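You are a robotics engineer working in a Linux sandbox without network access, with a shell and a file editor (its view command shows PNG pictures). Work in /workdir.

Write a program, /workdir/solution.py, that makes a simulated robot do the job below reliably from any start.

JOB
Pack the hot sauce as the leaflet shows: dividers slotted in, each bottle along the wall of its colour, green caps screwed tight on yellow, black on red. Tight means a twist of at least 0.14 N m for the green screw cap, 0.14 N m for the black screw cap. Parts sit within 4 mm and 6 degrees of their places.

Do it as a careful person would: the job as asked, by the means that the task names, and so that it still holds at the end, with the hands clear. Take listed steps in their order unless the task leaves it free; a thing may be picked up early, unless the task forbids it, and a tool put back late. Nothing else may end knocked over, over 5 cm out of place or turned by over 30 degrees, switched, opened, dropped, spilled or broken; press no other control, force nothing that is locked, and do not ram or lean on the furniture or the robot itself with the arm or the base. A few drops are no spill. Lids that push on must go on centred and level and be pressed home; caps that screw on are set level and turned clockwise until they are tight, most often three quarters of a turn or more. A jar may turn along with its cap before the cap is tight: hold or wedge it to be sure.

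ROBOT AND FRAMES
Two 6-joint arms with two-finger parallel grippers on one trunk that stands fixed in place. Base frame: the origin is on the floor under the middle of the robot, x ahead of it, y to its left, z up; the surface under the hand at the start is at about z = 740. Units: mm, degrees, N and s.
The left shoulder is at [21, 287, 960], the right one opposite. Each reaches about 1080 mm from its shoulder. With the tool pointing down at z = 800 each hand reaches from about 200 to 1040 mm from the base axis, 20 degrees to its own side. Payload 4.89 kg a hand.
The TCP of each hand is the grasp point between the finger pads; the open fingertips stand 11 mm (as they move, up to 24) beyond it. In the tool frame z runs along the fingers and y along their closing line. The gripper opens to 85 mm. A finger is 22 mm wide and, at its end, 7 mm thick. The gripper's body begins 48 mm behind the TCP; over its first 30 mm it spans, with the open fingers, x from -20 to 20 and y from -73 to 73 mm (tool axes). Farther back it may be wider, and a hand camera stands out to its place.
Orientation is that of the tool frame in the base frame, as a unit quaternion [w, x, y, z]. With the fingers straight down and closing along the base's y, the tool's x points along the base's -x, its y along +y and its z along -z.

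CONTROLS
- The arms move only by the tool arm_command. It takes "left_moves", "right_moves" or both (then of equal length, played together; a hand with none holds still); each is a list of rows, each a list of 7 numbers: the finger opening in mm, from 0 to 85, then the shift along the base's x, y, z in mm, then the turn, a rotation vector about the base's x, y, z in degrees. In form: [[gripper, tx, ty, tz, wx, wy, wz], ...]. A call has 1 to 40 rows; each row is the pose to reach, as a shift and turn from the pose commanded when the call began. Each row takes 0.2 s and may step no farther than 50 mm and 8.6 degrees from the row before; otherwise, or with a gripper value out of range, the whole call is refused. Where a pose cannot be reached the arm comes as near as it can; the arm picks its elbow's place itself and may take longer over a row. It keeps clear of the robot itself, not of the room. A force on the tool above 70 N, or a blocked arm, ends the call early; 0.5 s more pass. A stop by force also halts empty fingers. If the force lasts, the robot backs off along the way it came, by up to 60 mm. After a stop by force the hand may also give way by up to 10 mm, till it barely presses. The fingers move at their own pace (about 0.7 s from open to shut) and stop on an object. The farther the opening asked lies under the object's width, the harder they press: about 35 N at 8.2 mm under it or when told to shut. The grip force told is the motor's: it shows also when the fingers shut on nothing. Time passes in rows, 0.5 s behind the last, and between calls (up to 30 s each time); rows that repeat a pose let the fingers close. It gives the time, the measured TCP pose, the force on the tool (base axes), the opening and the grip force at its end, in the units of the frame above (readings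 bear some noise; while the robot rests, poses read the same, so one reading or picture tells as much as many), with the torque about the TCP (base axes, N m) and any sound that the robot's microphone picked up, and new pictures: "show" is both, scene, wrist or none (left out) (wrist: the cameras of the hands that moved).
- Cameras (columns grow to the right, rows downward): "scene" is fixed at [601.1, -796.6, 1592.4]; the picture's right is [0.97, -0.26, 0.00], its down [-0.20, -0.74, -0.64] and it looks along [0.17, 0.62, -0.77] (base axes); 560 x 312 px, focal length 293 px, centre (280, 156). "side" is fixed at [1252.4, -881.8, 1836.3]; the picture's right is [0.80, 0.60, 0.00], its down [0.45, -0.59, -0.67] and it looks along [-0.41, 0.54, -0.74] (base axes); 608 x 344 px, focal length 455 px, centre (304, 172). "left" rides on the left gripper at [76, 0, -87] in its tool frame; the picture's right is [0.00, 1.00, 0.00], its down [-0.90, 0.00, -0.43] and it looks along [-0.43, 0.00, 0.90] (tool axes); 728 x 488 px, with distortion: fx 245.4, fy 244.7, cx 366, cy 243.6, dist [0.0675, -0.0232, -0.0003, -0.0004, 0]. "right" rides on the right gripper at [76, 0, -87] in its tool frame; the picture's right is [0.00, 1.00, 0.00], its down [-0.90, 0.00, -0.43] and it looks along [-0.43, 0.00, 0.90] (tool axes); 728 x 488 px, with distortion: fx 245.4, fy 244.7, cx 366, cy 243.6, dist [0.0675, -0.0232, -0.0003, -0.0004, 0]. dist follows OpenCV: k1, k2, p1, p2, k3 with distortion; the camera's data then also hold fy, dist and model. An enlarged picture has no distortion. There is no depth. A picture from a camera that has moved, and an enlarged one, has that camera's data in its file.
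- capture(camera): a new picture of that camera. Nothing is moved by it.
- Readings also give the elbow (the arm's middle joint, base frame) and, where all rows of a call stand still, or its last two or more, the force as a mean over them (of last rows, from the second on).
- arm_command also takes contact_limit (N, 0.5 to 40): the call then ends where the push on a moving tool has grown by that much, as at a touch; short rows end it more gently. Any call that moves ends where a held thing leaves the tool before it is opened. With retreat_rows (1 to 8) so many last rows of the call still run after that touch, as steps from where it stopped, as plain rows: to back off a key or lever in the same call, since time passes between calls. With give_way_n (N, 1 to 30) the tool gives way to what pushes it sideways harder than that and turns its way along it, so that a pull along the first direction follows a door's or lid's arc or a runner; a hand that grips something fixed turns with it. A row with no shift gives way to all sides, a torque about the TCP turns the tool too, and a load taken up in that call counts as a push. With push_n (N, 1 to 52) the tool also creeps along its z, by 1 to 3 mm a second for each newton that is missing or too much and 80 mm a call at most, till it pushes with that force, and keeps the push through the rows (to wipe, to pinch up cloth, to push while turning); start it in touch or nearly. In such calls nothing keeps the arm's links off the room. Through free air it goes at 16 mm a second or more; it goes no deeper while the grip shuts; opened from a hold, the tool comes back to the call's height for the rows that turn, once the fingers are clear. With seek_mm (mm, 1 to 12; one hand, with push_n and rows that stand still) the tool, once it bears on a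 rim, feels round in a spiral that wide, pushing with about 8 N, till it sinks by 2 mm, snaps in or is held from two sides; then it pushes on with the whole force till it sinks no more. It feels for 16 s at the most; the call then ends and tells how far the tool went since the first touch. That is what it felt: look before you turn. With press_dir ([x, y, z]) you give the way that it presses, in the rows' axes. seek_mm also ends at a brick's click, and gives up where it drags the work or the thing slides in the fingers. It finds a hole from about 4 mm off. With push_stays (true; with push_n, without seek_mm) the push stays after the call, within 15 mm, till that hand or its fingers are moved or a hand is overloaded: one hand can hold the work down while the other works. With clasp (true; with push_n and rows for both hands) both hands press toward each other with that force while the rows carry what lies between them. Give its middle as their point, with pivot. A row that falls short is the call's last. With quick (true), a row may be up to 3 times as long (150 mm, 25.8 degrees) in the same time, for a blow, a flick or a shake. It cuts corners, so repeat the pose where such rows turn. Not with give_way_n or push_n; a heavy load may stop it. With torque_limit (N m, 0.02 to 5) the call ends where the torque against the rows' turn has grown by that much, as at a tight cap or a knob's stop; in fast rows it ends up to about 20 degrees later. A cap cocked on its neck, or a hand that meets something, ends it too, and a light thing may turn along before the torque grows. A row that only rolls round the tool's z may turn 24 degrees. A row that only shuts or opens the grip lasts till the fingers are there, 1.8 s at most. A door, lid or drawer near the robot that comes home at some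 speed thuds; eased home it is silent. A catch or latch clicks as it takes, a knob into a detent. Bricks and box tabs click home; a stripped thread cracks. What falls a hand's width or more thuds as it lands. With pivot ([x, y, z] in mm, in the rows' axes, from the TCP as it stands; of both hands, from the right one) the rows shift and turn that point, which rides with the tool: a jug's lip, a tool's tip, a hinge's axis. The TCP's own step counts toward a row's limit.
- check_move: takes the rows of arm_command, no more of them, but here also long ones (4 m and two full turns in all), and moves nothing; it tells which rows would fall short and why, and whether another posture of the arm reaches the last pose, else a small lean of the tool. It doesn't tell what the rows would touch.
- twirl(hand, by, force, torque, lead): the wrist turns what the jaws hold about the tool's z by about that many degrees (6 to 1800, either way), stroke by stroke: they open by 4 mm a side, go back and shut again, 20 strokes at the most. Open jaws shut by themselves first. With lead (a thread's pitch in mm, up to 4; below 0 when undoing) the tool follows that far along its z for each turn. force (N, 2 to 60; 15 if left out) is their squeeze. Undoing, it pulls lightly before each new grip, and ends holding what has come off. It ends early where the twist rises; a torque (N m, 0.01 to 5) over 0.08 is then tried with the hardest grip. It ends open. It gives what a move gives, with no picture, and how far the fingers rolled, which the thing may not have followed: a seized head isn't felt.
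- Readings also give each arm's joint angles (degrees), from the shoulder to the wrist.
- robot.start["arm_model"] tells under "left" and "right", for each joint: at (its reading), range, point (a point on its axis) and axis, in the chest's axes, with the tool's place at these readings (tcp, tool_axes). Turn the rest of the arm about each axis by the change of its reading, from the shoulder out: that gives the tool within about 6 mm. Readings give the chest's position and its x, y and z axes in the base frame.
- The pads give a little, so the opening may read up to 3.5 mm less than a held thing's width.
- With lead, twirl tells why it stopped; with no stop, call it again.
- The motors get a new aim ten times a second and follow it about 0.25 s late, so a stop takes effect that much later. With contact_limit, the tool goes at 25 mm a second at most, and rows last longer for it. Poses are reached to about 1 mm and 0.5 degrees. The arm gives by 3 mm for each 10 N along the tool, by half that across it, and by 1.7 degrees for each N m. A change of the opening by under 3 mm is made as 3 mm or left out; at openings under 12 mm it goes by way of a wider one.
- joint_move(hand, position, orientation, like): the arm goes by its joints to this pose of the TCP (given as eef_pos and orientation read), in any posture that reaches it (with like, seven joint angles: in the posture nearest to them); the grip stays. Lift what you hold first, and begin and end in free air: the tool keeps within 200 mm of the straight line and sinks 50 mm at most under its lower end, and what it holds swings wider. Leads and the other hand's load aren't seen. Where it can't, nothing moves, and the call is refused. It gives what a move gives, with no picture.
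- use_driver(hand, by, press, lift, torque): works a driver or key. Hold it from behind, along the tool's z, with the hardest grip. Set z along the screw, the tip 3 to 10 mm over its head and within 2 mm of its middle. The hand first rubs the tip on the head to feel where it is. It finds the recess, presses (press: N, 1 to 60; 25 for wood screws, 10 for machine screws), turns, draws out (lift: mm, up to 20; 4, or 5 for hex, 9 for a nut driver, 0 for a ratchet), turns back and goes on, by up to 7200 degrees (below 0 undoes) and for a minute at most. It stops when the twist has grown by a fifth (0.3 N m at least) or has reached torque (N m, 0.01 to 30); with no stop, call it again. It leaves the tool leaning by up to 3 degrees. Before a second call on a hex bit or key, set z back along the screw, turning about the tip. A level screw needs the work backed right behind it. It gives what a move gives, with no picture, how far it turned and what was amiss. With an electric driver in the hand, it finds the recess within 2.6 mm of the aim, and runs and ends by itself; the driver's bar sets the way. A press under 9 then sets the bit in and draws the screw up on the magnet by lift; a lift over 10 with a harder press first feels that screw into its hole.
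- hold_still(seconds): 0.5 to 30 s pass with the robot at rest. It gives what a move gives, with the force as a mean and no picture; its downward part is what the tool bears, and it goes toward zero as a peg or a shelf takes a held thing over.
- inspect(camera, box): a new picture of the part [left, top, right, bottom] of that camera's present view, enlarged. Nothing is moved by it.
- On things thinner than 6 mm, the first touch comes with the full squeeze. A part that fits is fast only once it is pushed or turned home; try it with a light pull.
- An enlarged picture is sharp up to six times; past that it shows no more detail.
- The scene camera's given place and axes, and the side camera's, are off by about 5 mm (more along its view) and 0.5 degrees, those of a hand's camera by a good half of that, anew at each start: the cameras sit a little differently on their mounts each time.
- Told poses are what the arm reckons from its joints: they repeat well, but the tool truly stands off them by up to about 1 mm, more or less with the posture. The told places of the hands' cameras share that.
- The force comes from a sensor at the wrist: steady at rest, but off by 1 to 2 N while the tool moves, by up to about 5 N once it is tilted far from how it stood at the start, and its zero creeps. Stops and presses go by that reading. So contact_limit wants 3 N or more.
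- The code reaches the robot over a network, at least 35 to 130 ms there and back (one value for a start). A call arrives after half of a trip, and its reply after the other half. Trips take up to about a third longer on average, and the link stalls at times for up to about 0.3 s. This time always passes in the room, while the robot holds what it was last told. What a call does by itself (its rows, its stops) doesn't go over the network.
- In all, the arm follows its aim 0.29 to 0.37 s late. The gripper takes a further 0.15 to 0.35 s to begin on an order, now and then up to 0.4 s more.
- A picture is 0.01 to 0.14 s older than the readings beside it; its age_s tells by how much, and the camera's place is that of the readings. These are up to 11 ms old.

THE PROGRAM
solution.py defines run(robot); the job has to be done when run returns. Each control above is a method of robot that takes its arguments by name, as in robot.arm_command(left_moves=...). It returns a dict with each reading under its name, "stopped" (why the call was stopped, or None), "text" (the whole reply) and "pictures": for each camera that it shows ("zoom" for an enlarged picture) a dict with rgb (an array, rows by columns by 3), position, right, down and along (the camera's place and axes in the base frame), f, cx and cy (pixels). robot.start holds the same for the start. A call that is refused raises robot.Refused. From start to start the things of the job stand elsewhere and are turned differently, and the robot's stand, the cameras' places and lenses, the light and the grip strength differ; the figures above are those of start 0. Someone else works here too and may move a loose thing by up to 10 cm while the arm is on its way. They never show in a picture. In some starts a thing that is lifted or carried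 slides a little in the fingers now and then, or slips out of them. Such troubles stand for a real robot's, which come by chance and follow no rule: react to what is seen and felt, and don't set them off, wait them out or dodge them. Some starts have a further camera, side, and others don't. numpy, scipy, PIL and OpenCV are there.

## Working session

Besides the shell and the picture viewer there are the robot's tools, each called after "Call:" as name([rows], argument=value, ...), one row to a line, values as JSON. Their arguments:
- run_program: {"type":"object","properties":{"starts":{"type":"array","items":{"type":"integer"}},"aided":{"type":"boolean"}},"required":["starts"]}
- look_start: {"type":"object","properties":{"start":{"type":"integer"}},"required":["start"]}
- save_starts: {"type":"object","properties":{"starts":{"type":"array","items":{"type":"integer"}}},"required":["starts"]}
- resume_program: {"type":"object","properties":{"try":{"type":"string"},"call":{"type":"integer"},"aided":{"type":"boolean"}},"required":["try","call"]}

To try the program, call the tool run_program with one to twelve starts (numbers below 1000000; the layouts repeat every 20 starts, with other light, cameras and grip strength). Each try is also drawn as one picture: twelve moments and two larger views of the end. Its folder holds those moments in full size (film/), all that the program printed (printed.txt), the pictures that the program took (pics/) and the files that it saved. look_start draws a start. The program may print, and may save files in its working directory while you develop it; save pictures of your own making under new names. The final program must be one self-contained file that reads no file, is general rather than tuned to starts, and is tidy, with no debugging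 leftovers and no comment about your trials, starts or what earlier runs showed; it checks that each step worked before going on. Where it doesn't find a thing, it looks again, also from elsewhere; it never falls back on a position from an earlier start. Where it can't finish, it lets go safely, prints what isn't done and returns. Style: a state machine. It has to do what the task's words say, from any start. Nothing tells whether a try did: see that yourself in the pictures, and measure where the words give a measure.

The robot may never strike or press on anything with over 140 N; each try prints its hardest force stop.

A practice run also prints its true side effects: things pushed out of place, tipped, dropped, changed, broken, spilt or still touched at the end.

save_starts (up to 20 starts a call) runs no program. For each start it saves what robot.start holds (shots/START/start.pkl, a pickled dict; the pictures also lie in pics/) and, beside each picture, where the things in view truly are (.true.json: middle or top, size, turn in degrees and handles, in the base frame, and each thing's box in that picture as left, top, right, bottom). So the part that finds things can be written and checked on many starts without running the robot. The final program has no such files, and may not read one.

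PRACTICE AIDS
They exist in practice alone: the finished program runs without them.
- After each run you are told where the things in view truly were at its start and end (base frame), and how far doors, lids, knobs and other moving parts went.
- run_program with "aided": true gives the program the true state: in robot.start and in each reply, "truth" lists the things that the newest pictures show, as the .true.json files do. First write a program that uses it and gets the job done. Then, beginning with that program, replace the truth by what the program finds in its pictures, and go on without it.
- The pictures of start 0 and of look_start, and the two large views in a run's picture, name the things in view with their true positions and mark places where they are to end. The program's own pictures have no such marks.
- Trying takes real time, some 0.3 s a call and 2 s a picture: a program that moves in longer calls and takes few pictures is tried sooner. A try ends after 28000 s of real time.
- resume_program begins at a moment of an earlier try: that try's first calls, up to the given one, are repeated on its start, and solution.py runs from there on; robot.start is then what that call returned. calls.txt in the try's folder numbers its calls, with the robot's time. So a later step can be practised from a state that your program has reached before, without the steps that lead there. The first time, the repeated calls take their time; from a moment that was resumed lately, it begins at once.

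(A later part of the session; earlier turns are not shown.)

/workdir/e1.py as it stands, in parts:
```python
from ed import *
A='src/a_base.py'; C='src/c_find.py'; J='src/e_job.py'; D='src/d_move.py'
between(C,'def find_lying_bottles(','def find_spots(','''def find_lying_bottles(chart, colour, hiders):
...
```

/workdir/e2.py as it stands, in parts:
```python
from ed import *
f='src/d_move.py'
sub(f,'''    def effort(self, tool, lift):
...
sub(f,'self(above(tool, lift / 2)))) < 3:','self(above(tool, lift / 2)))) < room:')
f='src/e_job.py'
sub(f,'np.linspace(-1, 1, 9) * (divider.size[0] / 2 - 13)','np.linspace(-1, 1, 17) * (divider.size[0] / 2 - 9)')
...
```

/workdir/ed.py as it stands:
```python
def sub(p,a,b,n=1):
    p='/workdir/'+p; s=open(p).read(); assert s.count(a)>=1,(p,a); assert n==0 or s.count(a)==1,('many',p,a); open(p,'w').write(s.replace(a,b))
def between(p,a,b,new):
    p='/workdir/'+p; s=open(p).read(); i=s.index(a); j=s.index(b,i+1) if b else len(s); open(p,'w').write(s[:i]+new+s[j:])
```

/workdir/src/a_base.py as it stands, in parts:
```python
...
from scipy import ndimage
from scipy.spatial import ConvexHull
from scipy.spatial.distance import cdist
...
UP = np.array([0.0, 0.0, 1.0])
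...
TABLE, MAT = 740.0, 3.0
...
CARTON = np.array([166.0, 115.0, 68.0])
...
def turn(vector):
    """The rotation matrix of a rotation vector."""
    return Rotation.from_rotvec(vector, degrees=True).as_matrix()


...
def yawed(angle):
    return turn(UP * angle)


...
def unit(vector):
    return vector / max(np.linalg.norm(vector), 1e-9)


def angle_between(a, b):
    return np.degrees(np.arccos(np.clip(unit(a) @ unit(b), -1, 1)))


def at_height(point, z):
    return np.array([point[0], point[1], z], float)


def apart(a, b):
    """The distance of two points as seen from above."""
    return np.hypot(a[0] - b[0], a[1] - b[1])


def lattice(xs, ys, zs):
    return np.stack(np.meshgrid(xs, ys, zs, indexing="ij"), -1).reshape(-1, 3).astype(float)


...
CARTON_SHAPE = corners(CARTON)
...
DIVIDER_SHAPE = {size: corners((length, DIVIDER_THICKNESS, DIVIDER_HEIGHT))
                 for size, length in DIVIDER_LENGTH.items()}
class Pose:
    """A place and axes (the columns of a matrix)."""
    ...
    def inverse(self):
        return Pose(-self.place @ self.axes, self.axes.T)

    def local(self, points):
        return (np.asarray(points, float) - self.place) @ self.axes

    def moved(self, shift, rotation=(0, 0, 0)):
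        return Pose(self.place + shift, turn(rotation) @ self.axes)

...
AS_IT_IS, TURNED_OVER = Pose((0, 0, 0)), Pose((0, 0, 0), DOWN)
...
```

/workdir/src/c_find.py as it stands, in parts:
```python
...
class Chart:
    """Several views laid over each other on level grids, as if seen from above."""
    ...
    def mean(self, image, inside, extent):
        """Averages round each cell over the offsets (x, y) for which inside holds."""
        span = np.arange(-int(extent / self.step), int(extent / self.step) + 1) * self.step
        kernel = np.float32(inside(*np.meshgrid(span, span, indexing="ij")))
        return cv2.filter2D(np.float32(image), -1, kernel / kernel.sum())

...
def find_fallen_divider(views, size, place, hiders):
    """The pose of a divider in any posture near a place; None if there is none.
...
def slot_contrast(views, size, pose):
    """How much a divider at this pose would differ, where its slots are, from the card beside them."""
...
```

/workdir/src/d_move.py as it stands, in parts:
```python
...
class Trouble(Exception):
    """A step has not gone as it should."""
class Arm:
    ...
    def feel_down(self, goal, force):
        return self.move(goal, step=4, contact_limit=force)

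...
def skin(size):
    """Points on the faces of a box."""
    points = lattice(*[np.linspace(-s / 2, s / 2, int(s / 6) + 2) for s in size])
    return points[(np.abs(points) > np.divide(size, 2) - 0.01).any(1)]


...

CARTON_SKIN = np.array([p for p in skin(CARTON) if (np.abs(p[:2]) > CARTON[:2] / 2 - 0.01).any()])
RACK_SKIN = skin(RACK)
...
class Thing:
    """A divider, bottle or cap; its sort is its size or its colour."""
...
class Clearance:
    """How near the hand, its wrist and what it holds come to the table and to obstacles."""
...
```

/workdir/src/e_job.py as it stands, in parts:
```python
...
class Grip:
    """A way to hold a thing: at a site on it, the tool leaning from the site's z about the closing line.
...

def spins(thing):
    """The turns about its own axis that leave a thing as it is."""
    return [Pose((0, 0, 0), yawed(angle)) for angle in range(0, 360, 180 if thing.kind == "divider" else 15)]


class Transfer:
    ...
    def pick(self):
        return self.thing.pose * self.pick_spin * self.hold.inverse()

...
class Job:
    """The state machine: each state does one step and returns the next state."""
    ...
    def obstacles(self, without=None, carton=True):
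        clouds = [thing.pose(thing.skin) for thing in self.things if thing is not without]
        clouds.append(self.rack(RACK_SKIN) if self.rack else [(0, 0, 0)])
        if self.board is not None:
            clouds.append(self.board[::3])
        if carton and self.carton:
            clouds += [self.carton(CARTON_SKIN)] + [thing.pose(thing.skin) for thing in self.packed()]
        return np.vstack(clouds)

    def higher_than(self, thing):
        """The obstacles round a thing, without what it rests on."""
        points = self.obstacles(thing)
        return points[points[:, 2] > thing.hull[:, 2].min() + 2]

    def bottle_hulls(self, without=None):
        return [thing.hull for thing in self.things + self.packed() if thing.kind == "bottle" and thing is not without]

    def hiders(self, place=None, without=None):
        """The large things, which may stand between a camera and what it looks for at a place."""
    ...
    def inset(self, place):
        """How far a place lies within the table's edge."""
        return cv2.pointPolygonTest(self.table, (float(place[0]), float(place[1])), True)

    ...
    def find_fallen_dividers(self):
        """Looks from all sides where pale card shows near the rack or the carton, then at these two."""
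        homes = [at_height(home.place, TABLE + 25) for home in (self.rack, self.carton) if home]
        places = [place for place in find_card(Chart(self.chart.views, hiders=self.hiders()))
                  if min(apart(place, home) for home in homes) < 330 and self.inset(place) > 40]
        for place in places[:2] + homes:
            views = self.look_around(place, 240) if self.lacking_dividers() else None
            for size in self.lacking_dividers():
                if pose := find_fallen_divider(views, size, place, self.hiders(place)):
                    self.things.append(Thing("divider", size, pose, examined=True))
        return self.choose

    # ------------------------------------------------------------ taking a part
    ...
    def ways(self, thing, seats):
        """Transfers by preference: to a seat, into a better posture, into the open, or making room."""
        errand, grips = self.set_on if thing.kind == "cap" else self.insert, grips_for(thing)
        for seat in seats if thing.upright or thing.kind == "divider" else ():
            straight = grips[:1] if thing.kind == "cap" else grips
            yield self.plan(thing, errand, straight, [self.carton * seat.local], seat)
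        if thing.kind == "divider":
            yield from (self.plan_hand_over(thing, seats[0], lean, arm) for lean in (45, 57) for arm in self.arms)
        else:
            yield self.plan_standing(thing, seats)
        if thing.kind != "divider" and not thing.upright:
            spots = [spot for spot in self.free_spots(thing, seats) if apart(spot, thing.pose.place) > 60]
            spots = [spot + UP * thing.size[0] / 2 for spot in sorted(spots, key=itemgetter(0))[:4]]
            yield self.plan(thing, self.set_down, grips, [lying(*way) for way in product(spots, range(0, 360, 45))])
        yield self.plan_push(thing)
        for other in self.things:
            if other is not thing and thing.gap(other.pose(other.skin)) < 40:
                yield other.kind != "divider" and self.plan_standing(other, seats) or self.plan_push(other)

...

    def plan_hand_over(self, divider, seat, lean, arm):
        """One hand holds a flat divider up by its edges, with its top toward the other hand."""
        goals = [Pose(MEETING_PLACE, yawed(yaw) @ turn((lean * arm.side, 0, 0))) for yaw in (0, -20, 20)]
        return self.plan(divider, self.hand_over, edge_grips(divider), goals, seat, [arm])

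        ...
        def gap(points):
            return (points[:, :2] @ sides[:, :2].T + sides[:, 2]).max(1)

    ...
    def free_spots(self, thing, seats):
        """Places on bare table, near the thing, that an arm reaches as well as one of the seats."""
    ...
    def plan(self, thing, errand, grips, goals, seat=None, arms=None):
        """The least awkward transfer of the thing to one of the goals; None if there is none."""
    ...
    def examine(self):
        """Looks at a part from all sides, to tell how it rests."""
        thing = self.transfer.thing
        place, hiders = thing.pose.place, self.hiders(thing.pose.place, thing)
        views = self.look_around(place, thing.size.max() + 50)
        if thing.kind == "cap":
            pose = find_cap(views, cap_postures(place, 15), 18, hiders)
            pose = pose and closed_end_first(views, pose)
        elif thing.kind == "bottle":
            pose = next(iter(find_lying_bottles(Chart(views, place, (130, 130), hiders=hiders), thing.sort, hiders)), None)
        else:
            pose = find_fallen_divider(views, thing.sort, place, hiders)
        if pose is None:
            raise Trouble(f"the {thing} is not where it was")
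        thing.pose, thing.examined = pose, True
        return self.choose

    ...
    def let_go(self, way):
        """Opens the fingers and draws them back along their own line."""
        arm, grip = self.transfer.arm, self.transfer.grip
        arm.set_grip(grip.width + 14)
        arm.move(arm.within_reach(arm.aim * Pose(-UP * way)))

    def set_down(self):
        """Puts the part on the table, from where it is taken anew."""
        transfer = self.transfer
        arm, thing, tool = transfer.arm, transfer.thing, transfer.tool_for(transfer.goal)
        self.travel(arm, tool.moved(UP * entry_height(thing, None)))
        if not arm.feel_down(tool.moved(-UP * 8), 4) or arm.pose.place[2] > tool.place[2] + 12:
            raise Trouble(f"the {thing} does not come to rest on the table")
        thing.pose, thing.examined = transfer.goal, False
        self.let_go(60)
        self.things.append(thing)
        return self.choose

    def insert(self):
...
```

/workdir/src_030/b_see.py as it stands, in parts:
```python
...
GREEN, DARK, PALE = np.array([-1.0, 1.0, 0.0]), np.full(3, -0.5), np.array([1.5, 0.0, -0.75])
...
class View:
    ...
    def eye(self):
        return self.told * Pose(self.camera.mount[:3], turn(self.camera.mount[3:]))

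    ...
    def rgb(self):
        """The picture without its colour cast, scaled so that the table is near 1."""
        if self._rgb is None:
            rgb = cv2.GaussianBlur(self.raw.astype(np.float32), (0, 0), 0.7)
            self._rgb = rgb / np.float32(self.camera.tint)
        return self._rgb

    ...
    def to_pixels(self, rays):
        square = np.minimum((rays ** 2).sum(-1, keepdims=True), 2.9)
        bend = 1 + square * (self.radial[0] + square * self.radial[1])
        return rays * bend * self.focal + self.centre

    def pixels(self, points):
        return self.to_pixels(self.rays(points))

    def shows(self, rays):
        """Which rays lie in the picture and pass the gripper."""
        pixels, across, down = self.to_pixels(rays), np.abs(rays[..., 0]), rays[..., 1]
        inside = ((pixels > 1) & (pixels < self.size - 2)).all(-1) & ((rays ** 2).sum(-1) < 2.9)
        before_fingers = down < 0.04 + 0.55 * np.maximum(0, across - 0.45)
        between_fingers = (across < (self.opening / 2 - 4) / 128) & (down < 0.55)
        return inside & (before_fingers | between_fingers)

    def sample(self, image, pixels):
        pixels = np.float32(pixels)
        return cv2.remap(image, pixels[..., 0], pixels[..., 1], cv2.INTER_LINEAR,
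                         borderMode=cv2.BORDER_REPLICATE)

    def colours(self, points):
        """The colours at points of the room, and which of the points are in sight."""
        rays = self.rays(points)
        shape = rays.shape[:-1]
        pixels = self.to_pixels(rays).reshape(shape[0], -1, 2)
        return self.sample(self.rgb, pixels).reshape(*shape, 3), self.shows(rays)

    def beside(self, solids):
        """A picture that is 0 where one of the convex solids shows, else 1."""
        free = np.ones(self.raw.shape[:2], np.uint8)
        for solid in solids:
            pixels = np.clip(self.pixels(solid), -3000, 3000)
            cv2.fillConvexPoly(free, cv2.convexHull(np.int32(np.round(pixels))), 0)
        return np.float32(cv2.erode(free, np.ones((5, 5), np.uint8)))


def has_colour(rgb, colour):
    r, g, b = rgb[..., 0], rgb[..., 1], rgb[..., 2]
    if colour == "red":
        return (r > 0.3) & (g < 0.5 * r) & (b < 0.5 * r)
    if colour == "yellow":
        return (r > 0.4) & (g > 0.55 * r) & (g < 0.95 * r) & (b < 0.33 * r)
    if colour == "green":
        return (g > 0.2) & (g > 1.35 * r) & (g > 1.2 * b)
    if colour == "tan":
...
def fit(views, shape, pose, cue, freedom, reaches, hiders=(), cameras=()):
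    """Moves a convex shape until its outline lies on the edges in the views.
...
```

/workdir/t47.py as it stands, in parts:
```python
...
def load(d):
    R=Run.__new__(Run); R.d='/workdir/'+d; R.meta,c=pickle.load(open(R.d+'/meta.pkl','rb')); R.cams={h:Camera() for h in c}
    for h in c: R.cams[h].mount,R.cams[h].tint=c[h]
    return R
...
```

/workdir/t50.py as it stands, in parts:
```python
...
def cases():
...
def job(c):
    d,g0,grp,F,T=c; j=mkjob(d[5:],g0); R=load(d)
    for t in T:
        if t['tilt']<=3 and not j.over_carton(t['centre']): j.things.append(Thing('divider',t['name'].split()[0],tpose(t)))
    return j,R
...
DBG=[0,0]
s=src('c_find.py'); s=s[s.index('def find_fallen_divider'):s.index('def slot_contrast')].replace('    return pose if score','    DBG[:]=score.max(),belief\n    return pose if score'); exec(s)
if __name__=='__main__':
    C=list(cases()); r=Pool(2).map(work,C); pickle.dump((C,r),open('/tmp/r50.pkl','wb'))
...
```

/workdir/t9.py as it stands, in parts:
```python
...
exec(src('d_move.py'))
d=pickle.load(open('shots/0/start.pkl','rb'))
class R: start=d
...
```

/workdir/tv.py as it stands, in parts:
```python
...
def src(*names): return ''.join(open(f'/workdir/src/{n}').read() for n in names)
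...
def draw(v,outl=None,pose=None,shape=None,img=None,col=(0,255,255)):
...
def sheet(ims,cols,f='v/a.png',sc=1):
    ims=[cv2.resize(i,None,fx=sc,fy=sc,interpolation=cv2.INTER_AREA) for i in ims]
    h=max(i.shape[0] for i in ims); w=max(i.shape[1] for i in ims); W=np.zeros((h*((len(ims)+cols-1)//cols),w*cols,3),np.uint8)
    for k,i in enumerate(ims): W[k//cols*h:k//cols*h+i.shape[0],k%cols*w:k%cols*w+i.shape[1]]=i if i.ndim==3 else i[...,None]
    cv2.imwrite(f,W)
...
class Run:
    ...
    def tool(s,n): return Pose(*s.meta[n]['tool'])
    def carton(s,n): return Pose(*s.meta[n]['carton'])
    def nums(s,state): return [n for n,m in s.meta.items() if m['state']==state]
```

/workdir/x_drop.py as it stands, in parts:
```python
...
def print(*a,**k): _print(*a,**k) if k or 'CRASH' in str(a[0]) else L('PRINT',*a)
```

View /workdir/v/a.png

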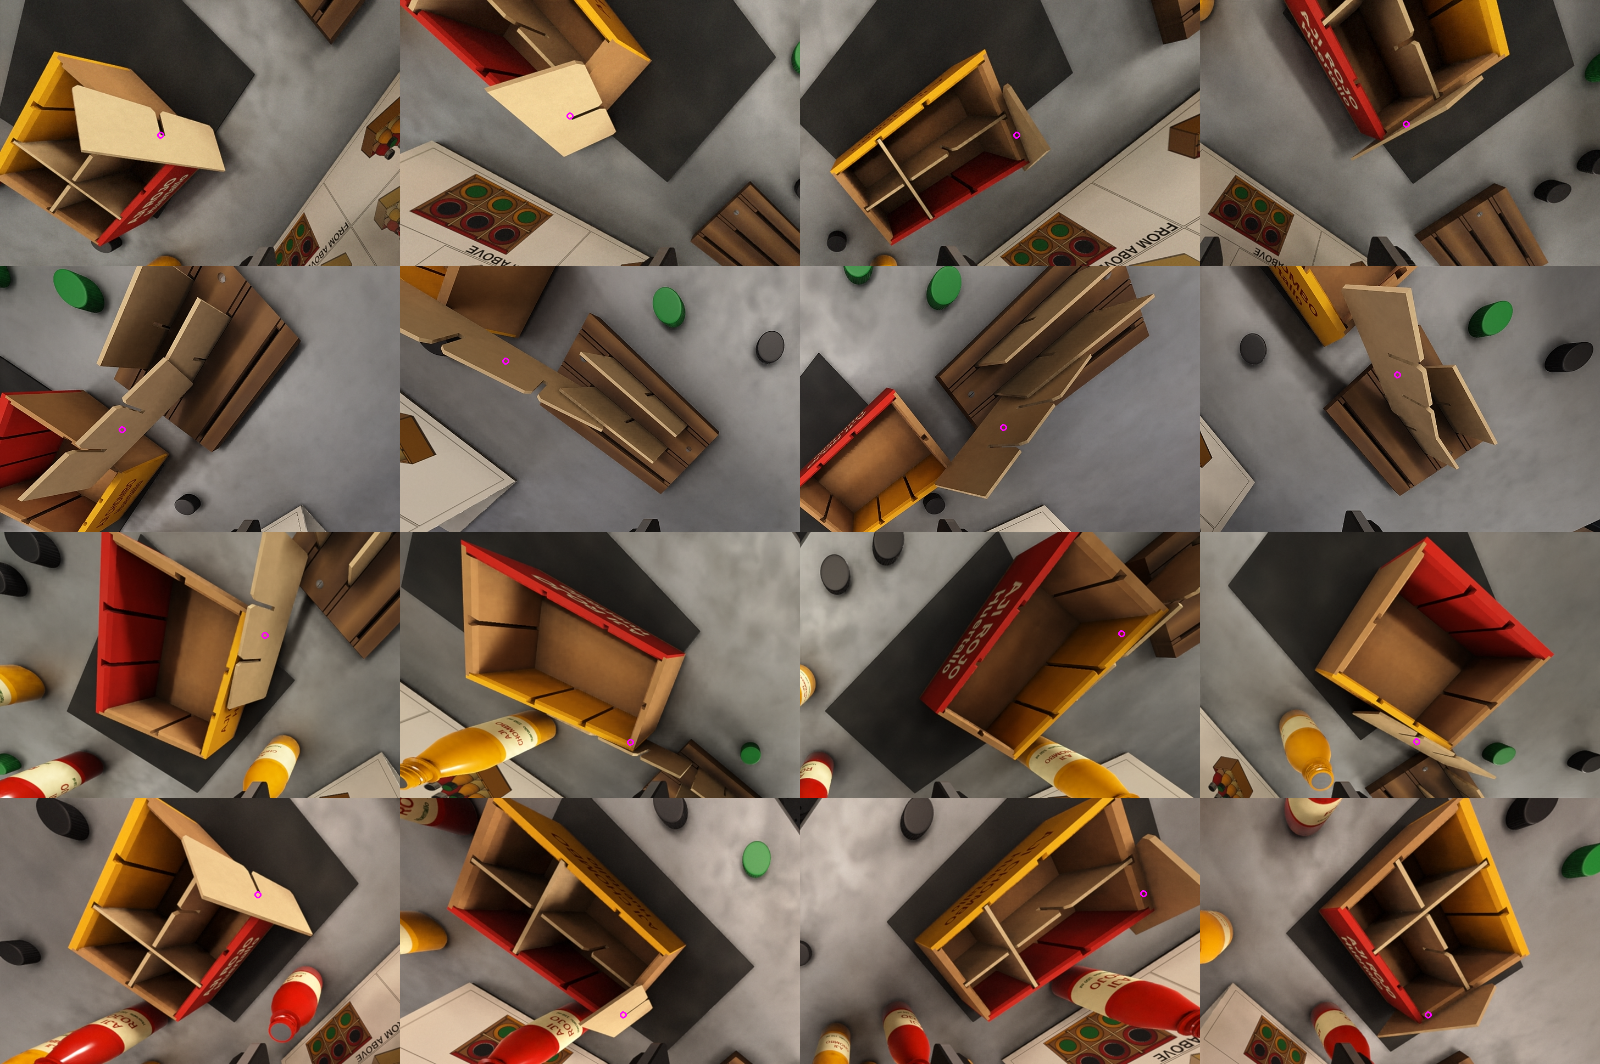

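```bash
cd /workdir && cat > t53.py <<'E'
# caches the scenes of the fallen-divider cases
from t50 import *
def prep(c):
    d,g0,grp,F,T=c; j,R=job(c)
    return dict(d=d,g0=g0,grp=grp,F=F,T=T,things=[(t.kind,t.sort,t.pose.place,t.pose.axes) for t in j.things],board=j.board,table=j.table,carton=(j.carton.place,j.carton.axes),
      rack=j.rack and (j.rack.place,j.rack.axes),filled=[s.filled for s in j.seats])
if __name__=='__main__':
    C=list(cases()); pickle.dump(Pool(2).map(prep,C),open('fallen.pkl','wb'))
E
time python3 t53.py
cat > t54.py <<'E'
from t47 import load,Pool
from t24 import *
def quick(c,chart=False):
    class Rb:
        start=pickle.load(open('shots/0/start.pkl','rb'))
        def capture(camera): return Rb.start
    j=Job(Rb); j.board,j.table,j.carton=c['board'],c['table'],Pose(*c['carton']); j.rack=c['rack'] and Pose(*c['rack'])
    j.things=[Thing(k,s,Pose(p,a)) for k,s,p,a in c['things']]
    for s,f in zip(j.seats,c['filled']): s.filled=f
    R=load(c['d'])
    if chart: j.chart=Chart([R.view(n) for n in R.nums('survey') if n>=c['g0']][:8],hiders=[j.carton(CARTON_SHAPE),*j.bottle_hulls()])
    return j,R
CASES=pickle.load(open('fallen.pkl','rb'))
DBG=[0,0]
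s=src('c_find.py'); s=s[s.index('def find_fallen_divider'):s.index('def slot_contrast')].replace('    return pose if score','    DBG[:]=score.max(),belief,pose\n    return pose if score'); exec(s)
def work(c):
    j,R=quick(c); F,grp=c['F'],c['grp']; size=F['name'].split()[0]; o=[]; best=None
    for k in range(0,len(grp)-3,4):
        V=[R.view(n) for n in grp[k:k+4]]; place=at_height(np.mean([R.tool(n)((60,0,0)) for n in grp[k:k+4]],0),765)
        t0=time.process_time(); p=j.find_divider(V,size,place); dt=time.process_time()-t0
        e=min(np.linalg.norm(DBG[2].place-t['centre']) for t in c['T'] if t['tilt']>3)
        o.append((round(apart(place,F['centre'])),round(DBG[0],2),round(DBG[1],2),round(e,1),round(DBG[2].tilt),p is not None,dt))
        if p and best is None and np.linalg.norm(p.place-F['centre'])<5: best=(p.place,p.axes)
    return c['d'][5:],F['centre'],F['tilt'],o,best
if __name__=='__main__':
    r=Pool(2).map(work,CASES,1); pickle.dump(r,open('/tmp/r54.pkl','wb'))
    for x in r:
        if '-v' in sys.argv or x[4] is None or any(o[5] and (o[3]>2.5 or (abs(o[4]-x[2])>6 and o[0]<120)) for o in x[3]): print(x[0],[int(v) for v in x[1]],x[2],*['d%d s%.2f b%.2f e%.1f t%d %s|'%o[:6] for o in x[3]])
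    A=[o for x in r for o in x[3]]
    print('found',sum(x[4] is not None for x in r),'of',len(r),'good scores',sorted(float(o[1]) for o in A if o[3]<3)[:6],'bad',sorted((float(o[1]),float(o[2])) for o in A if o[3]>6)[-6:],'t %.1f'%np.mean([o[6] for o in A]))
E
python3 - <<'E'
from ed import *
sub('src/b_see.py','''        return np.float32(cv2.erode(free, np.ones((5, 5), np.uint8)))
''','''        return np.float32(cv2.erode(free, np.ones((5, 5), np.uint8)))

    def depths(self, skin):
        """A picture of how far along the view the nearest of these surface points lies."""
        image = np.full(self.raw.shape[:2], 1e4, np.float32)
        points = zip(self.eye.local(skin)[:, 2], self.pixels(skin))
        for depth, pixel in sorted(points, key=itemgetter(0), reverse=True):
            if depth > 40:
                cv2.circle(image, [int(value) for value in pixel], int(4.5 * self.focal[0] / depth), depth, -1)
        return image
''')
between('src/c_find.py','def find_fallen_divider','def slot_contrast','''def find_fallen_divider(views, size, place, hiders, wood):
    """The pose of a divider in any posture near a place; None if there is none.

    Trial poses start where the views agree on card. The best are varied again and again, a little less each time.
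    wood is the skin of the carton and the rack, whose colour a divider has in the shade.
    """
    half, count, chance = DIVIDER_SHAPE[size].max(0), 1500, np.random.default_rng(0)
    face = lattice(np.linspace(-1, 1, 8), [0], np.linspace(-1, 1, 5))
    border = face[np.abs(face).max(1) == 1]
    points = np.vstack([face * (half - 3), border * (half + 4)])
    weights = np.r_[np.full(len(face), 0.6 / len(face)), np.full(len(border), -0.4 / len(border))]
    maps = []
    for view in views:
        depth, free = view.depths(wood), view.beside(hiders)
        card = has_colour(view.rgb, "card") | has_colour(view.rgb, "tan") & (depth > 1e3)
        maps.append(np.float32(np.dstack([2.0 * card - 1, (depth + 8) * free])))

    def cardness(points):
        """For each point the share of the views that show card there less those that do not, and of both."""
        votes = []
        for view, image in zip(views, maps):
            rays = view.rays(points)
            card, depth = np.moveaxis(view.sample(image, view.to_pixels(rays)), -1, 0)
            seen = view.shows(rays) & (view.eye.local(points)[..., 2] < depth)
            votes.append((card * seen, seen))
        return np.mean(votes, 0)

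    places = at_height(place, TABLE) + chance.uniform((-120, -120, 0), (120, 120, 110), (20 * count, 3))
    places = places[np.argsort(-cardness(places[:, None])[0, :, 0])[:count // 5]].repeat(5, 0)
    turns = Rotation.from_euler("ZYX", chance.normal((0, 0, 90), (180, 30, 55), (count, 3)), degrees=True)
    for spread in np.geomspace(12, 0.4, 24):
        places += chance.normal(0, spread, (count, 3))
        turns = Rotation.from_rotvec(chance.normal(0, spread, (count, 3)), degrees=True) * turns
        trials = places[:, None] + points @ turns.inv().as_matrix()
        card, seen = cardness(trials)
        score = card @ weights / np.sqrt(seen.mean(1) + 0.01)
        score += np.minimum(trials[:, :len(face), 2].min(1) - TABLE, 0) / 20
        best = np.argsort(-score)[:count // 15].repeat(15)
        places, turns = places[best], turns[best]
    pose = Pose(places[0], turns[0].as_matrix())
    pose, _ = fit(views, DIVIDER_SHAPE[size], pose, PALE, (3, 3, 3, 3, 3, 3), (4, 2, 1), hiders)
    belief, pose = max(((slot_contrast(views, size, option) + 0.2 * option.axes[2, 2], option)
                        for option in (pose, pose * TURNED_OVER)), key=itemgetter(0))
    return pose if score.max() > 0.4 and belief > 0.15 else None


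''')
sub('src/e_job.py','''                if pose := find_fallen_divider(views, size, place, self.hiders(place)):
                    self.things.append(Thing("divider", size, pose, examined=True))
        return self.choose
''','''                if pose := self.find_divider(views, size, place):
                    self.things.append(Thing("divider", size, pose, examined=True))
        return self.choose

    def find_divider(self, views, size, place, known=None):
        wood = np.vstack([self.carton(skin(CARTON))[~LID]] + ([self.rack(RACK_SKIN)] if self.rack else []))
        return find_fallen_divider(views, size, place, self.hiders(self.carton.place, known), wood)
''')
sub('src/e_job.py','pose = find_fallen_divider(views, thing.sort, place, hiders)','pose = self.find_divider(views, thing.sort, place, thing)')
sub('src/e_job.py','self.carton(skin(CARTON))[~LID]','self.carton(CARTON_SKIN)')
sub('src/d_move.py','CARTON_SKIN = np.array([p for p in skin(CARTON) if (np.abs(p[:2]) > CARTON[:2] / 2 - 0.01).any()])','CARTON_SKIN = np.array([p for p in skin(CARTON) if p[2] < 0 or (np.abs(p[:2]) > CARTON[:2] / 2 - 0.01).any()])')
E
time timeout 400 python3 t54.py
```

```text
real	2m23.520s
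user	4m20.416s
sys	0m1.665s
multiprocessing.pool.RemoteTraceback: 
"""
Traceback (most recent call last):
  File "/workdir/t54.py", line 21, in work
    e=min(np.linalg.norm(DBG[2].place-t['centre']) for t in c['T'] if t['tilt']>3)
  File "/workdir/t54.py", line 21, in <genexpr>
    e=min(np.linalg.norm(DBG[2].place-t['centre']) for t in c['T'] if t['tilt']>3)
                         ~~~^^^
IndexError: list index out of range
"""

The above exception was the direct cause of the following exception:

Traceback (most recent call last):
  File "/workdir/t54.py", line 26, in <module>
    r=Pool(2).map(work,CASES,1); pickle.dump(r,open('/tmp/r54.pkl','wb'))
IndexError: list index out of range

real	0m26.552s
user	0m51.462s
sys	0m0.509s
```

```bash
cd /workdir && python3 - <<'E'
from ed import *
sub('t54.py',"; exec(s)","; import t24; t24.DBG=DBG; exec(s,t24.__dict__)")
E
time timeout 500 python3 t54.py
```

```text
031_start0 [817, 250, 776] 5 d138 s0.99 b1.08 e1.1 t90 True|
032_start24 [805, 194, 753] 101 d40 s0.99 b1.15 e0.5 t101 True| d159 s0.86 b1.21 e0.6 t101 True| d189 s0.65 b0.60 e3.6 t97 True|
037_start2 [666, 1, 813] 90 d257 s0.43 b0.03 e279.3 t82 False| d387 s0.25 b0.08 e355.7 t65 False| d307 s0.43 b0.03 e278.6 t81 False| d9 s0.59 b0.90 e3.1 t90 True|
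037_start3 [728, 35, 812] 28 d216 s0.37 b-0.03 e235.1 t90 False| d18 s0.41 b0.17 e24.7 t28 True|
037_start3 [717, -25, 813] 90 d277 s0.48 b0.23 e280.0 t5 True| d58 s0.90 b1.12 e0.9 t90 True|
041_start1 [687, -11, 813] 90 d312 s0.48 b0.26 e313.3 t3 True| d45 s0.87 b1.33 e0.9 t90 True|
041_start10 [634, 143, 812] 90 d203 s0.51 b0.24 e207.3 t11 True| d13 s0.86 b1.33 e1.2 t90 True|
041_start10 [649, 179, 812] 90 d166 s0.48 b1.37 e4.7 t80 True| d47 s0.88 b1.59 e0.9 t90 True|
found 34 of 36 good scores [0.5, 0.55, 0.59, 0.62, 0.63, 0.68] bad [(0.43, 0.03), (0.45, 0.01), (0.47, 0.03), (0.48, 0.23), (0.48, 0.26), (0.51, 0.24)] t 1.4
real	0m43.104s
user	1m22.311s
sys	0m0.610s
```

```bash
cd /workdir && cat > t55.py <<'E'
from t54 import *
ims=[]
for name,cen,k in eval(sys.argv[1]):
    c=[c for c in CASES if c['d'][5:]==name and int(c['F']['centre'][0])==cen][0]; j,R=quick(c); grp=c['grp'][4*k:4*k+4]
    V=[R.view(n) for n in grp]; place=at_height(np.mean([R.tool(n)((60,0,0)) for n in grp],0),765); size=c['F']['name'].split()[0]
    j.find_divider(V,size,place); p=DBG[2]; print(name,DBG[:2],p.place.round(),c['F']['foot_top_z'],[str(t) for t in j.things if t.kind=='divider'])
    for v in V:
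        im=draw(v,None,p,DIVIDER_SHAPE[size]); ims.append(cv2.resize(im,(400,int(400*im.shape[0]/im.shape[1]))))
sheet(ims,4)
E
python3 t55.py "[('037_start3',728,1),('037_start3',717,0),('041_start10',634,0),('037_start5',709,0)]"
```

```text
037_start3 [np.float64(0.41155203677392993), np.float64(0.16525461435982336)] [729.  57. 823.] [746.0, 877.0] ['short divider', 'short divider']
037_start3 [np.float64(0.48359824224808756), np.float64(0.23210095207892942)] [761. 250. 783.] [811.0, 814.0] ['short divider']
041_start10 [np.float64(0.5147601229241936), np.float64(0.23913792269339354)] [623. 348. 787.] [811.0, 814.0] ['short divider']
037_start5 [np.float64(0.3954237645375756), np.float64(-0.04964328086490971)] [695. 213. 757.] [746.0, 877.0] ['short divider', 'short divider']
```

View /workdir/v/a.png

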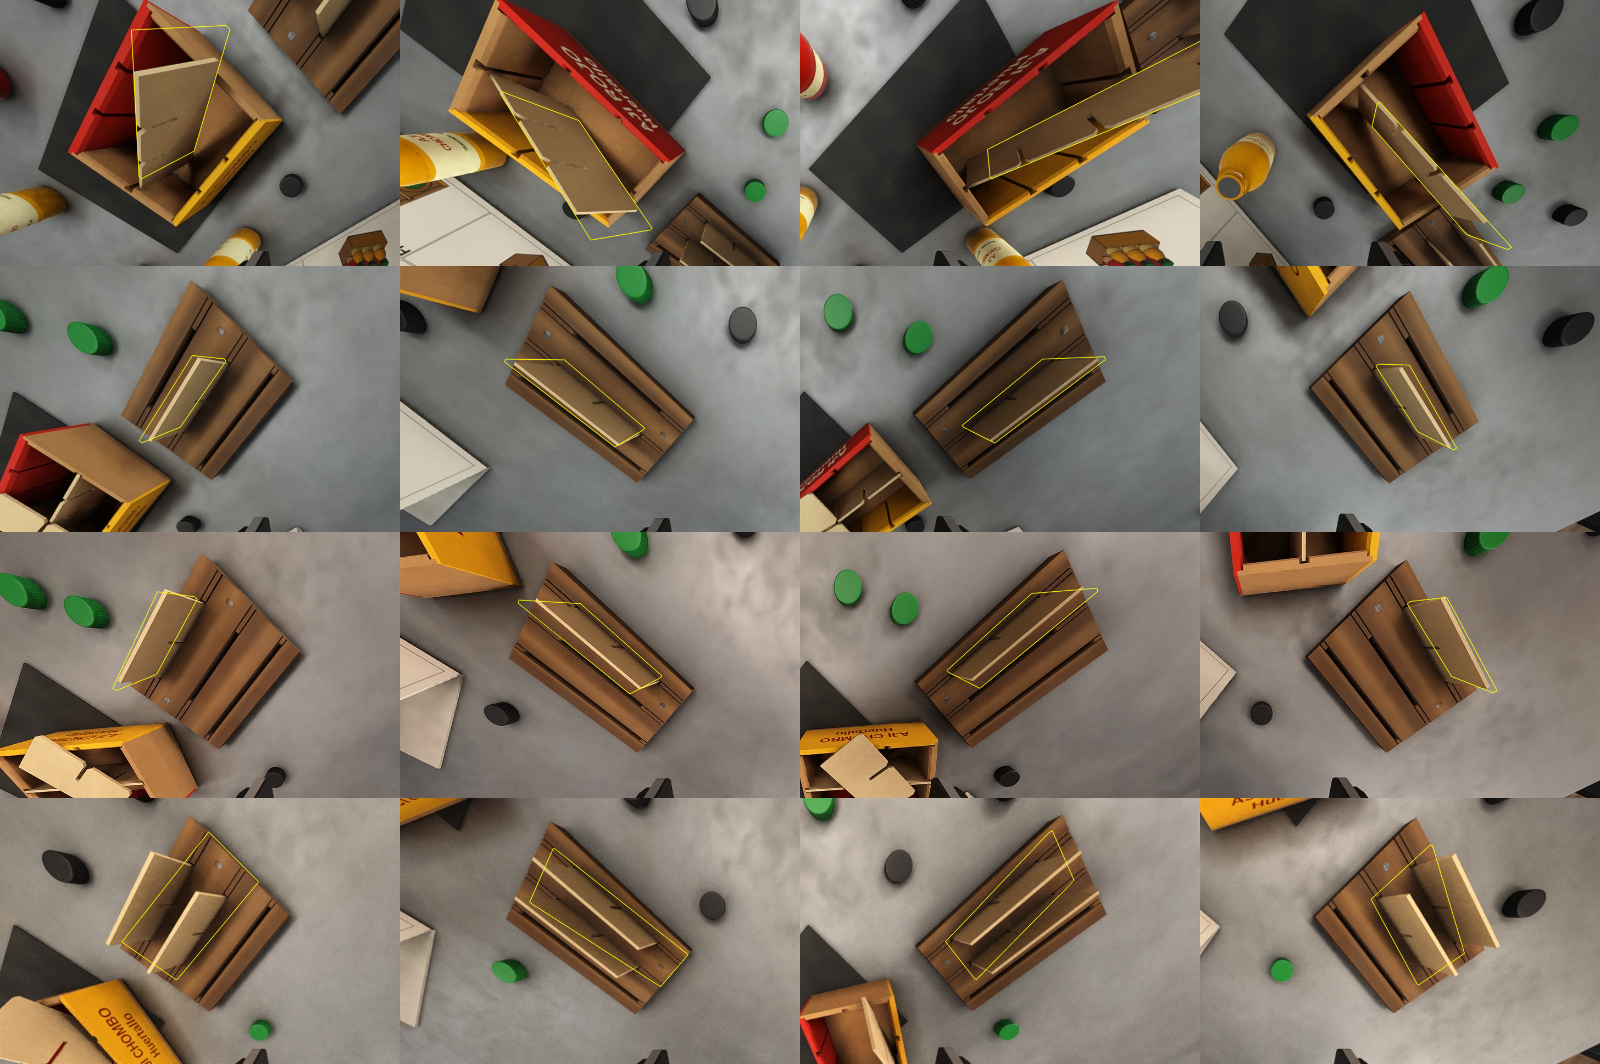

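```bash
cd /workdir && cat > t56.py <<'E'
from t54 import *
r=pickle.load(open('/tmp/r54.pkl','rb')); A=[];B=[]
for c,x in zip(CASES,r):
    if x[4] is None: continue
    j,R=quick(c); p=Pose(*x[4]); size=c['F']['name'].split()[0]; th=Thing('divider',size,p)
    for n in c['grp']:
        v=R.view(n); pts=p(th.skin*(0.85,1,0.8)); wood=np.vstack([j.carton(CARTON_SKIN),j.rack(RACK_SKIN)]); D=v.depths(wood); free=v.beside(j.hiders(j.carton.place))
        px=v.pixels(pts)[None]; rgb,seen=v.colours(pts); ok=seen&(v.sample(free,px)[0]>.5)&(v.eye.local(pts)[:,2]<v.sample(D,px)[0]); A.append(rgb[ok][::3])
        m=(D<1e3)&(free*v.beside([p(th.shape+np.sign(th.shape)*4)])>0); m=cv2.erode(np.uint8(m),np.ones((15,15),np.uint8))>0; B.append(v.rgb[m][::150])
A,B=np.vstack(A),np.vstack(B)
for lo,hi in((0.1,0.2),(.2,.3),(.3,.45),(.45,.7),(.7,1),(1,3)):
    o=[]
    for X in (A,B):
        X=X[(X[:,0]>lo)&(X[:,0]<hi)&(X[:,2]>.3*X[:,0])&(X[:,2]<.8*X[:,0])]; o.append('%6d %s b %s'%(len(X),np.percentile(X[:,1]/X[:,0],(3,10,50,90,97)).round(2),np.percentile(X[:,2]/X[:,0],(10,50,90)).round(2)) if len(X) else '')
    print(lo,hi,*o)
E
python3 t56.py
```

```text
0.1 0.2     26 [0.61 0.62 0.68 0.85 0.88] b [0.31 0.37 0.61]    858 [0.54 0.58 0.66 0.73 0.77] b [0.34 0.44 0.55]
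0.2 0.3     54 [0.6  0.63 0.67 0.81 0.87] b [0.32 0.37 0.59]   1434 [0.56 0.59 0.66 0.73 0.78] b [0.33 0.43 0.54]
0.3 0.45    158 [0.63 0.64 0.71 0.81 0.87] b [0.36 0.43 0.56]   3160 [0.56 0.59 0.65 0.71 0.77] b [0.32 0.41 0.51]
0.45 0.7    397 [0.65 0.67 0.72 0.8  0.84] b [0.39 0.44 0.55]   8550 [0.58 0.61 0.68 0.72 0.75] b [0.34 0.45 0.51]
0.7 1   1257 [0.67 0.7  0.77 0.82 0.85] b [0.42 0.5  0.59]  21432 [0.62 0.65 0.7  0.73 0.75] b [0.37 0.46 0.52]
1 3  24488 [0.79 0.82 0.86 0.91 0.93] b [0.58 0.64 0.7 ]  10967 [0.64 0.67 0.72 0.76 0.81] b [0.38 0.45 0.52]
```

```bash
cd /workdir && cat > t57.py <<'E'
from t54 import *
ims=[]
for name,cen,k in [('037_start3',728,1),('041_start9',627,1),('037_start5',709,1)]:
    c=[c for c in CASES if c['d'][5:]==name and int(c['F']['centre'][0])==cen][0]; j,R=quick(c); grp=c['grp'][4*k:4*k+4]
    for n in grp:
        v=R.view(n); D=v.depths(np.vstack([j.carton(CARTON_SKIN),j.rack(RACK_SKIN)])); g=v.rgb[...,1]/(v.rgb[...,0]+1e-3)
        im=np.uint8(v.raw[:,:,::-1]*0.5); im[has_colour(v.rgb,'tan')&(D>1e3)]=(255,0,0); im[has_colour(v.rgb,'card')]=(255,255,255); im[v.beside(j.hiders(j.carton.place))==0]//=3
        ims.append(cv2.resize(im,(400,int(400*im.shape[0]/im.shape[1]))))
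sheet(ims,4)
E
python3 t57.py
```

```text
(no output)
```

View /workdir/v/a.png

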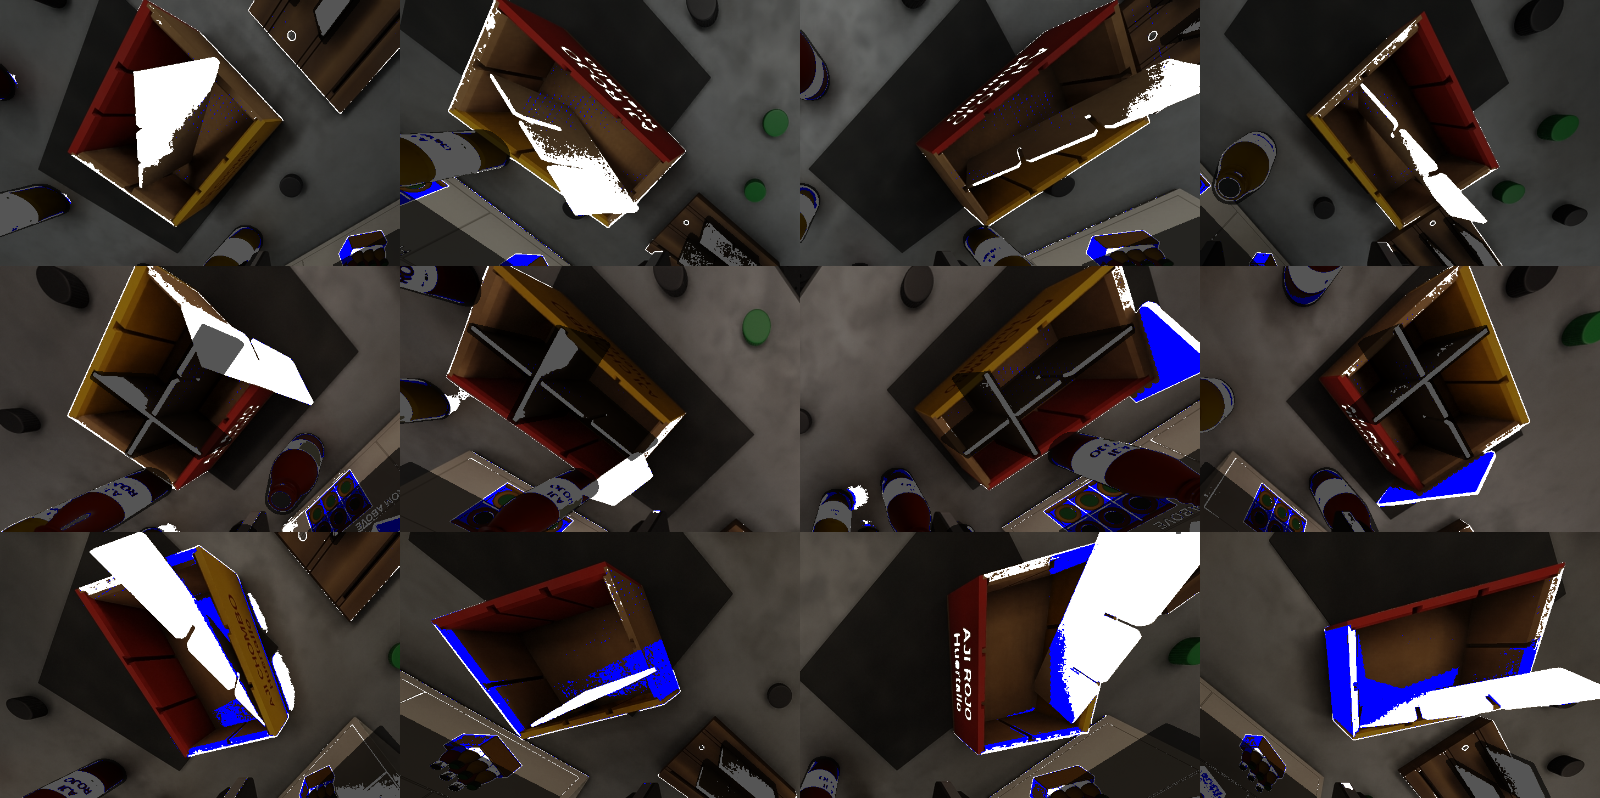

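```bash
cd /workdir && python3 - <<'E'
from ed import *
sub('src/c_find.py','''    weights = np.r_[np.full(len(face), 0.6 / len(face)), np.full(len(border), -0.4 / len(border))]
''','''    means = block_diag(*[np.full((len(part), 1), 1 / len(part)) for part in (face, border)])
''')
sub('src/a_base.py','from scipy.spatial import ConvexHull','from scipy.linalg import block_diag\nfrom scipy.spatial import ConvexHull')
sub('src/c_find.py','''        depth, free = view.depths(wood), view.beside(hiders)
        card = has_colour(view.rgb, "card") | has_colour(view.rgb, "tan") & (depth > 1e3)
        maps.append(np.float32(np.dstack([2.0 * card - 1, (depth + 8) * free])))
''','''        depth, card, tan = view.depths(wood), has_colour(view.rgb, "card"), has_colour(view.rgb, "tan")
        vote = np.select([card | tan & (depth > 1e3), tan], [1, -0.3], -1)
        maps.append(np.float32(np.dstack([vote, (depth + 8) * view.beside(hiders)])))
''')
sub('src/c_find.py','''        card, seen = cardness(trials)
        score = card @ weights / np.sqrt(seen.mean(1) + 0.01)
        score += np.minimum(trials[:, :len(face), 2].min(1) - TABLE, 0) / 20
''','''        card, seen = cardness(trials) @ means
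        score = card / np.sqrt(seen + 0.01) @ (0.6, -0.4) + np.minimum(trials[:, :len(face), 2].min(1) - TABLE, 0) / 20
''')
E
time timeout 500 python3 t54.py
```

```text
031_start0 [817, 250, 776] 5 d138 s0.99 b1.08 e1.1 t90 True|
032_start24 [805, 194, 753] 101 d40 s0.97 b1.15 e0.5 t101 True| d159 s0.85 b1.21 e0.6 t101 True| d189 s0.65 b0.72 e3.4 t94 True|
037_start2 [666, 1, 813] 90 d257 s0.44 b0.03 e278.9 t81 False| d387 s0.41 b0.01 e276.1 t86 False| d307 s0.44 b0.03 e278.5 t81 False| d9 s0.58 b0.90 e3.0 t90 True|
found 35 of 36 good scores [0.43, 0.44, 0.47, 0.51, 0.56, 0.59] bad [(0.37, 0.09), (0.41, 0.01), (0.43, 0.03), (0.44, 0.03), (0.44, 0.03), (0.44, 0.03)] t 1.4
real	0m44.654s
user	1m24.688s
sys	0m0.520s
```

```bash
cd /workdir && python3 - <<'E'
from ed import *
sub('src/e_job.py','''def spins(thing):''','''def pinches(divider):
    """Grips on the faces of a divider, from every side that is turned upward."""
    sites = lattice(np.linspace(-1, 1, 9), [0], np.linspace(-1, 1, 5))
    sites = sites[np.abs(sites).max(1) == 1] * (divider.size / 2 - 10)
    grips = [Grip(Pose(site), lean, 14, 22, 2.8) for site, lean in product(sites, range(0, 360, 20))]
    tools = [divider.pose * grip.hold.inverse() for grip in grips]
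    return [grip for grip, tool in zip(grips, tools) if tool.tilt > 118 and divider.gap([tool.place]) > 1.5]


def spins(thing):''')
sub('src/e_job.py','''for lean in (45, 57) for arm in self.arms)
        else:''','''for lean in (45, 57) for arm in self.arms)
            yield self.plan_laying(thing, seats)
        else:''')
sub('src/e_job.py','''    def plan_hand_over(self''','''    def plan_laying(self, divider, seats):
        """Lifts a divider out of a bad posture and leaves it leaning over bare table, so that it settles flat."""
        normal = divider.pose.axes[:, 1] * np.copysign(1, divider.pose.axes[2, 1])
        axes = turn(unit(np.cross(normal, UP)) * (angle_between(normal, UP) - 55)) @ divider.pose.axes
        foot = (divider.shape @ axes.T)[:, 2].min()
        spots = sorted(self.free_spots(divider, seats), key=lambda spot: -self.room_at(spot, divider))[:3]
        goals = [Pose(spot - UP * foot, yawed(yaw) @ axes) for spot in spots for yaw in range(0, 360, 45)]
        return self.plan(divider, self.set_down, pinches(divider), goals)

    def room_at(self, spot, thing):
        return min(cdist([spot[:2]], self.obstacles(thing)[:, :2]).min(), self.inset(spot), 130)

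    def plan_hand_over(self''')
sub('src/e_job.py','''        if not arm.feel_down(tool.moved(-UP * 8), 4) or arm.pose.place[2] > tool.place[2] + 12:
            raise Trouble(f"the {thing} does not come to rest on the table")
        thing.pose, thing.examined = transfer.goal, False
        self.let_go(60)
        self.things.append(thing)
        return self.choose
''','''        rests = arm.feel_down(tool.moved(-UP * 8), 4) or thing.kind == "divider"
        if not rests or arm.pose.place[2] > tool.place[2] + 12:
            raise Trouble(f"the {thing} does not come to rest on the table")
        thing.pose, thing.examined = transfer.goal, False
        self.let_go(60)
        self.things.append(thing)
        return self.examine if thing.kind == "divider" else self.choose
''')
E
cat > t51.py <<'E'
from t54 import *
r=pickle.load(open('/tmp/r54.pkl','rb'))
def work(a):
    c,x=a
    j,R=quick(c,True); th=Thing('divider',c['F']['name'].split()[0],Pose(*x[4]),True); j.things.append(th); o=[]
    seats=[s for s in j.seats if str(s)==str(th) and not s.filled]
    for doubt in(0,1):
        t0=time.process_time(); w=next(filter(None,j.ways(th,seats)),None)
        o.append('None' if not w else '%s %s site %s tilt %.0f gap %.1f'%(w.errand.__name__,w.arm.name,w.hold.inverse().place.round(),180-w.pick.tilt,Clearance(w.arm,j.higher_than(w.thing),w.grip.opening)(w.pick)));o.append('%.0fs'%(time.process_time()-t0))
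        if w: break
        j.doubts.append(th.pose.place)
    return x[0],[int(v) for v in x[1]],x[2],'n%.2f'%th.pose.axes[2,1],*o
if __name__=='__main__':
    A=[(c,x) for c,x in zip(CASES,r) if x[4] and (len(sys.argv)>1 or abs(x[2]-90)>4 or 760<x[1][2]<810)]
    for l in Pool(2).map(work,A,1): print(*l)
E
time timeout 550 python3 t51.py
```

```text
031_start0 [812, 144, 781] 56 n0.79 insert left site [ 0.  0. 36.] tilt 57 gap 11.8 0s
032_start24 [805, 210, 755] 104 n0.97 hand_over left site [-70.   8.  -2.] tilt 0 gap 16.1 0s
032_start24 [800, 197, 754] 101 n0.98 hand_over left site [-61.  10.  -2.] tilt 0 gap 11.5 0s
032_start24 [805, 194, 753] 101 n0.98 hand_over left site [-61.  10.  -2.] tilt 0 gap 10.5 0s
033_start0 [807, 140, 777] 84 n0.90 hand_over left site [-77.  15.   0.] tilt 6 gap 39.8 0s
033_start13 [785, 189, 780] 42 n0.67 set_down left site [74.  0. 35.] tilt 45 gap 16.9 1s
033_start24 [802, 208, 754] 108 n0.95 hand_over left site [-61.   6.  -2.] tilt 0 gap 12.9 0s
033_start24 [749, 175, 755] 109 n0.95 hand_over left site [26.  6. -2.] tilt 0 gap 17.7 0s
037_start3 [728, 35, 812] 28 n-0.03 insert left site [ 0.  0. 36.] tilt 28 gap 34.5 0s
037_start5 [709, -1, 812] 28 n-0.00 insert left site [-4.  0. 36.] tilt 13 gap 16.0 0s
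038_start43 [721, 35, 783] 92 n0.90 None 1s None 1s
041_start1 [720, 29, 801] 56 n0.27 set_down right site [-56.   0.  29.] tilt 17 gap 22.9 6s
041_start10 [716, 276, 778] 94 n0.90 hand_over left site [33. 14. -0.] tilt 4 gap 16.4 0s
041_start43 [768, 162, 820] 25 n0.00 insert left site [ 4.  0. 36.] tilt 10 gap 25.5 0s
041_start6 [639, 103, 783] 15 n0.24 set_down left site [-69.   0.  36.] tilt 16 gap 15.2 2s
041_start9 [627, 49, 801] 54 n-0.28 set_down right site [56.  0. 18.] tilt 18 gap 16.4 2s
real	0m14.352s
user	0m24.389s
sys	0m1.047s
```

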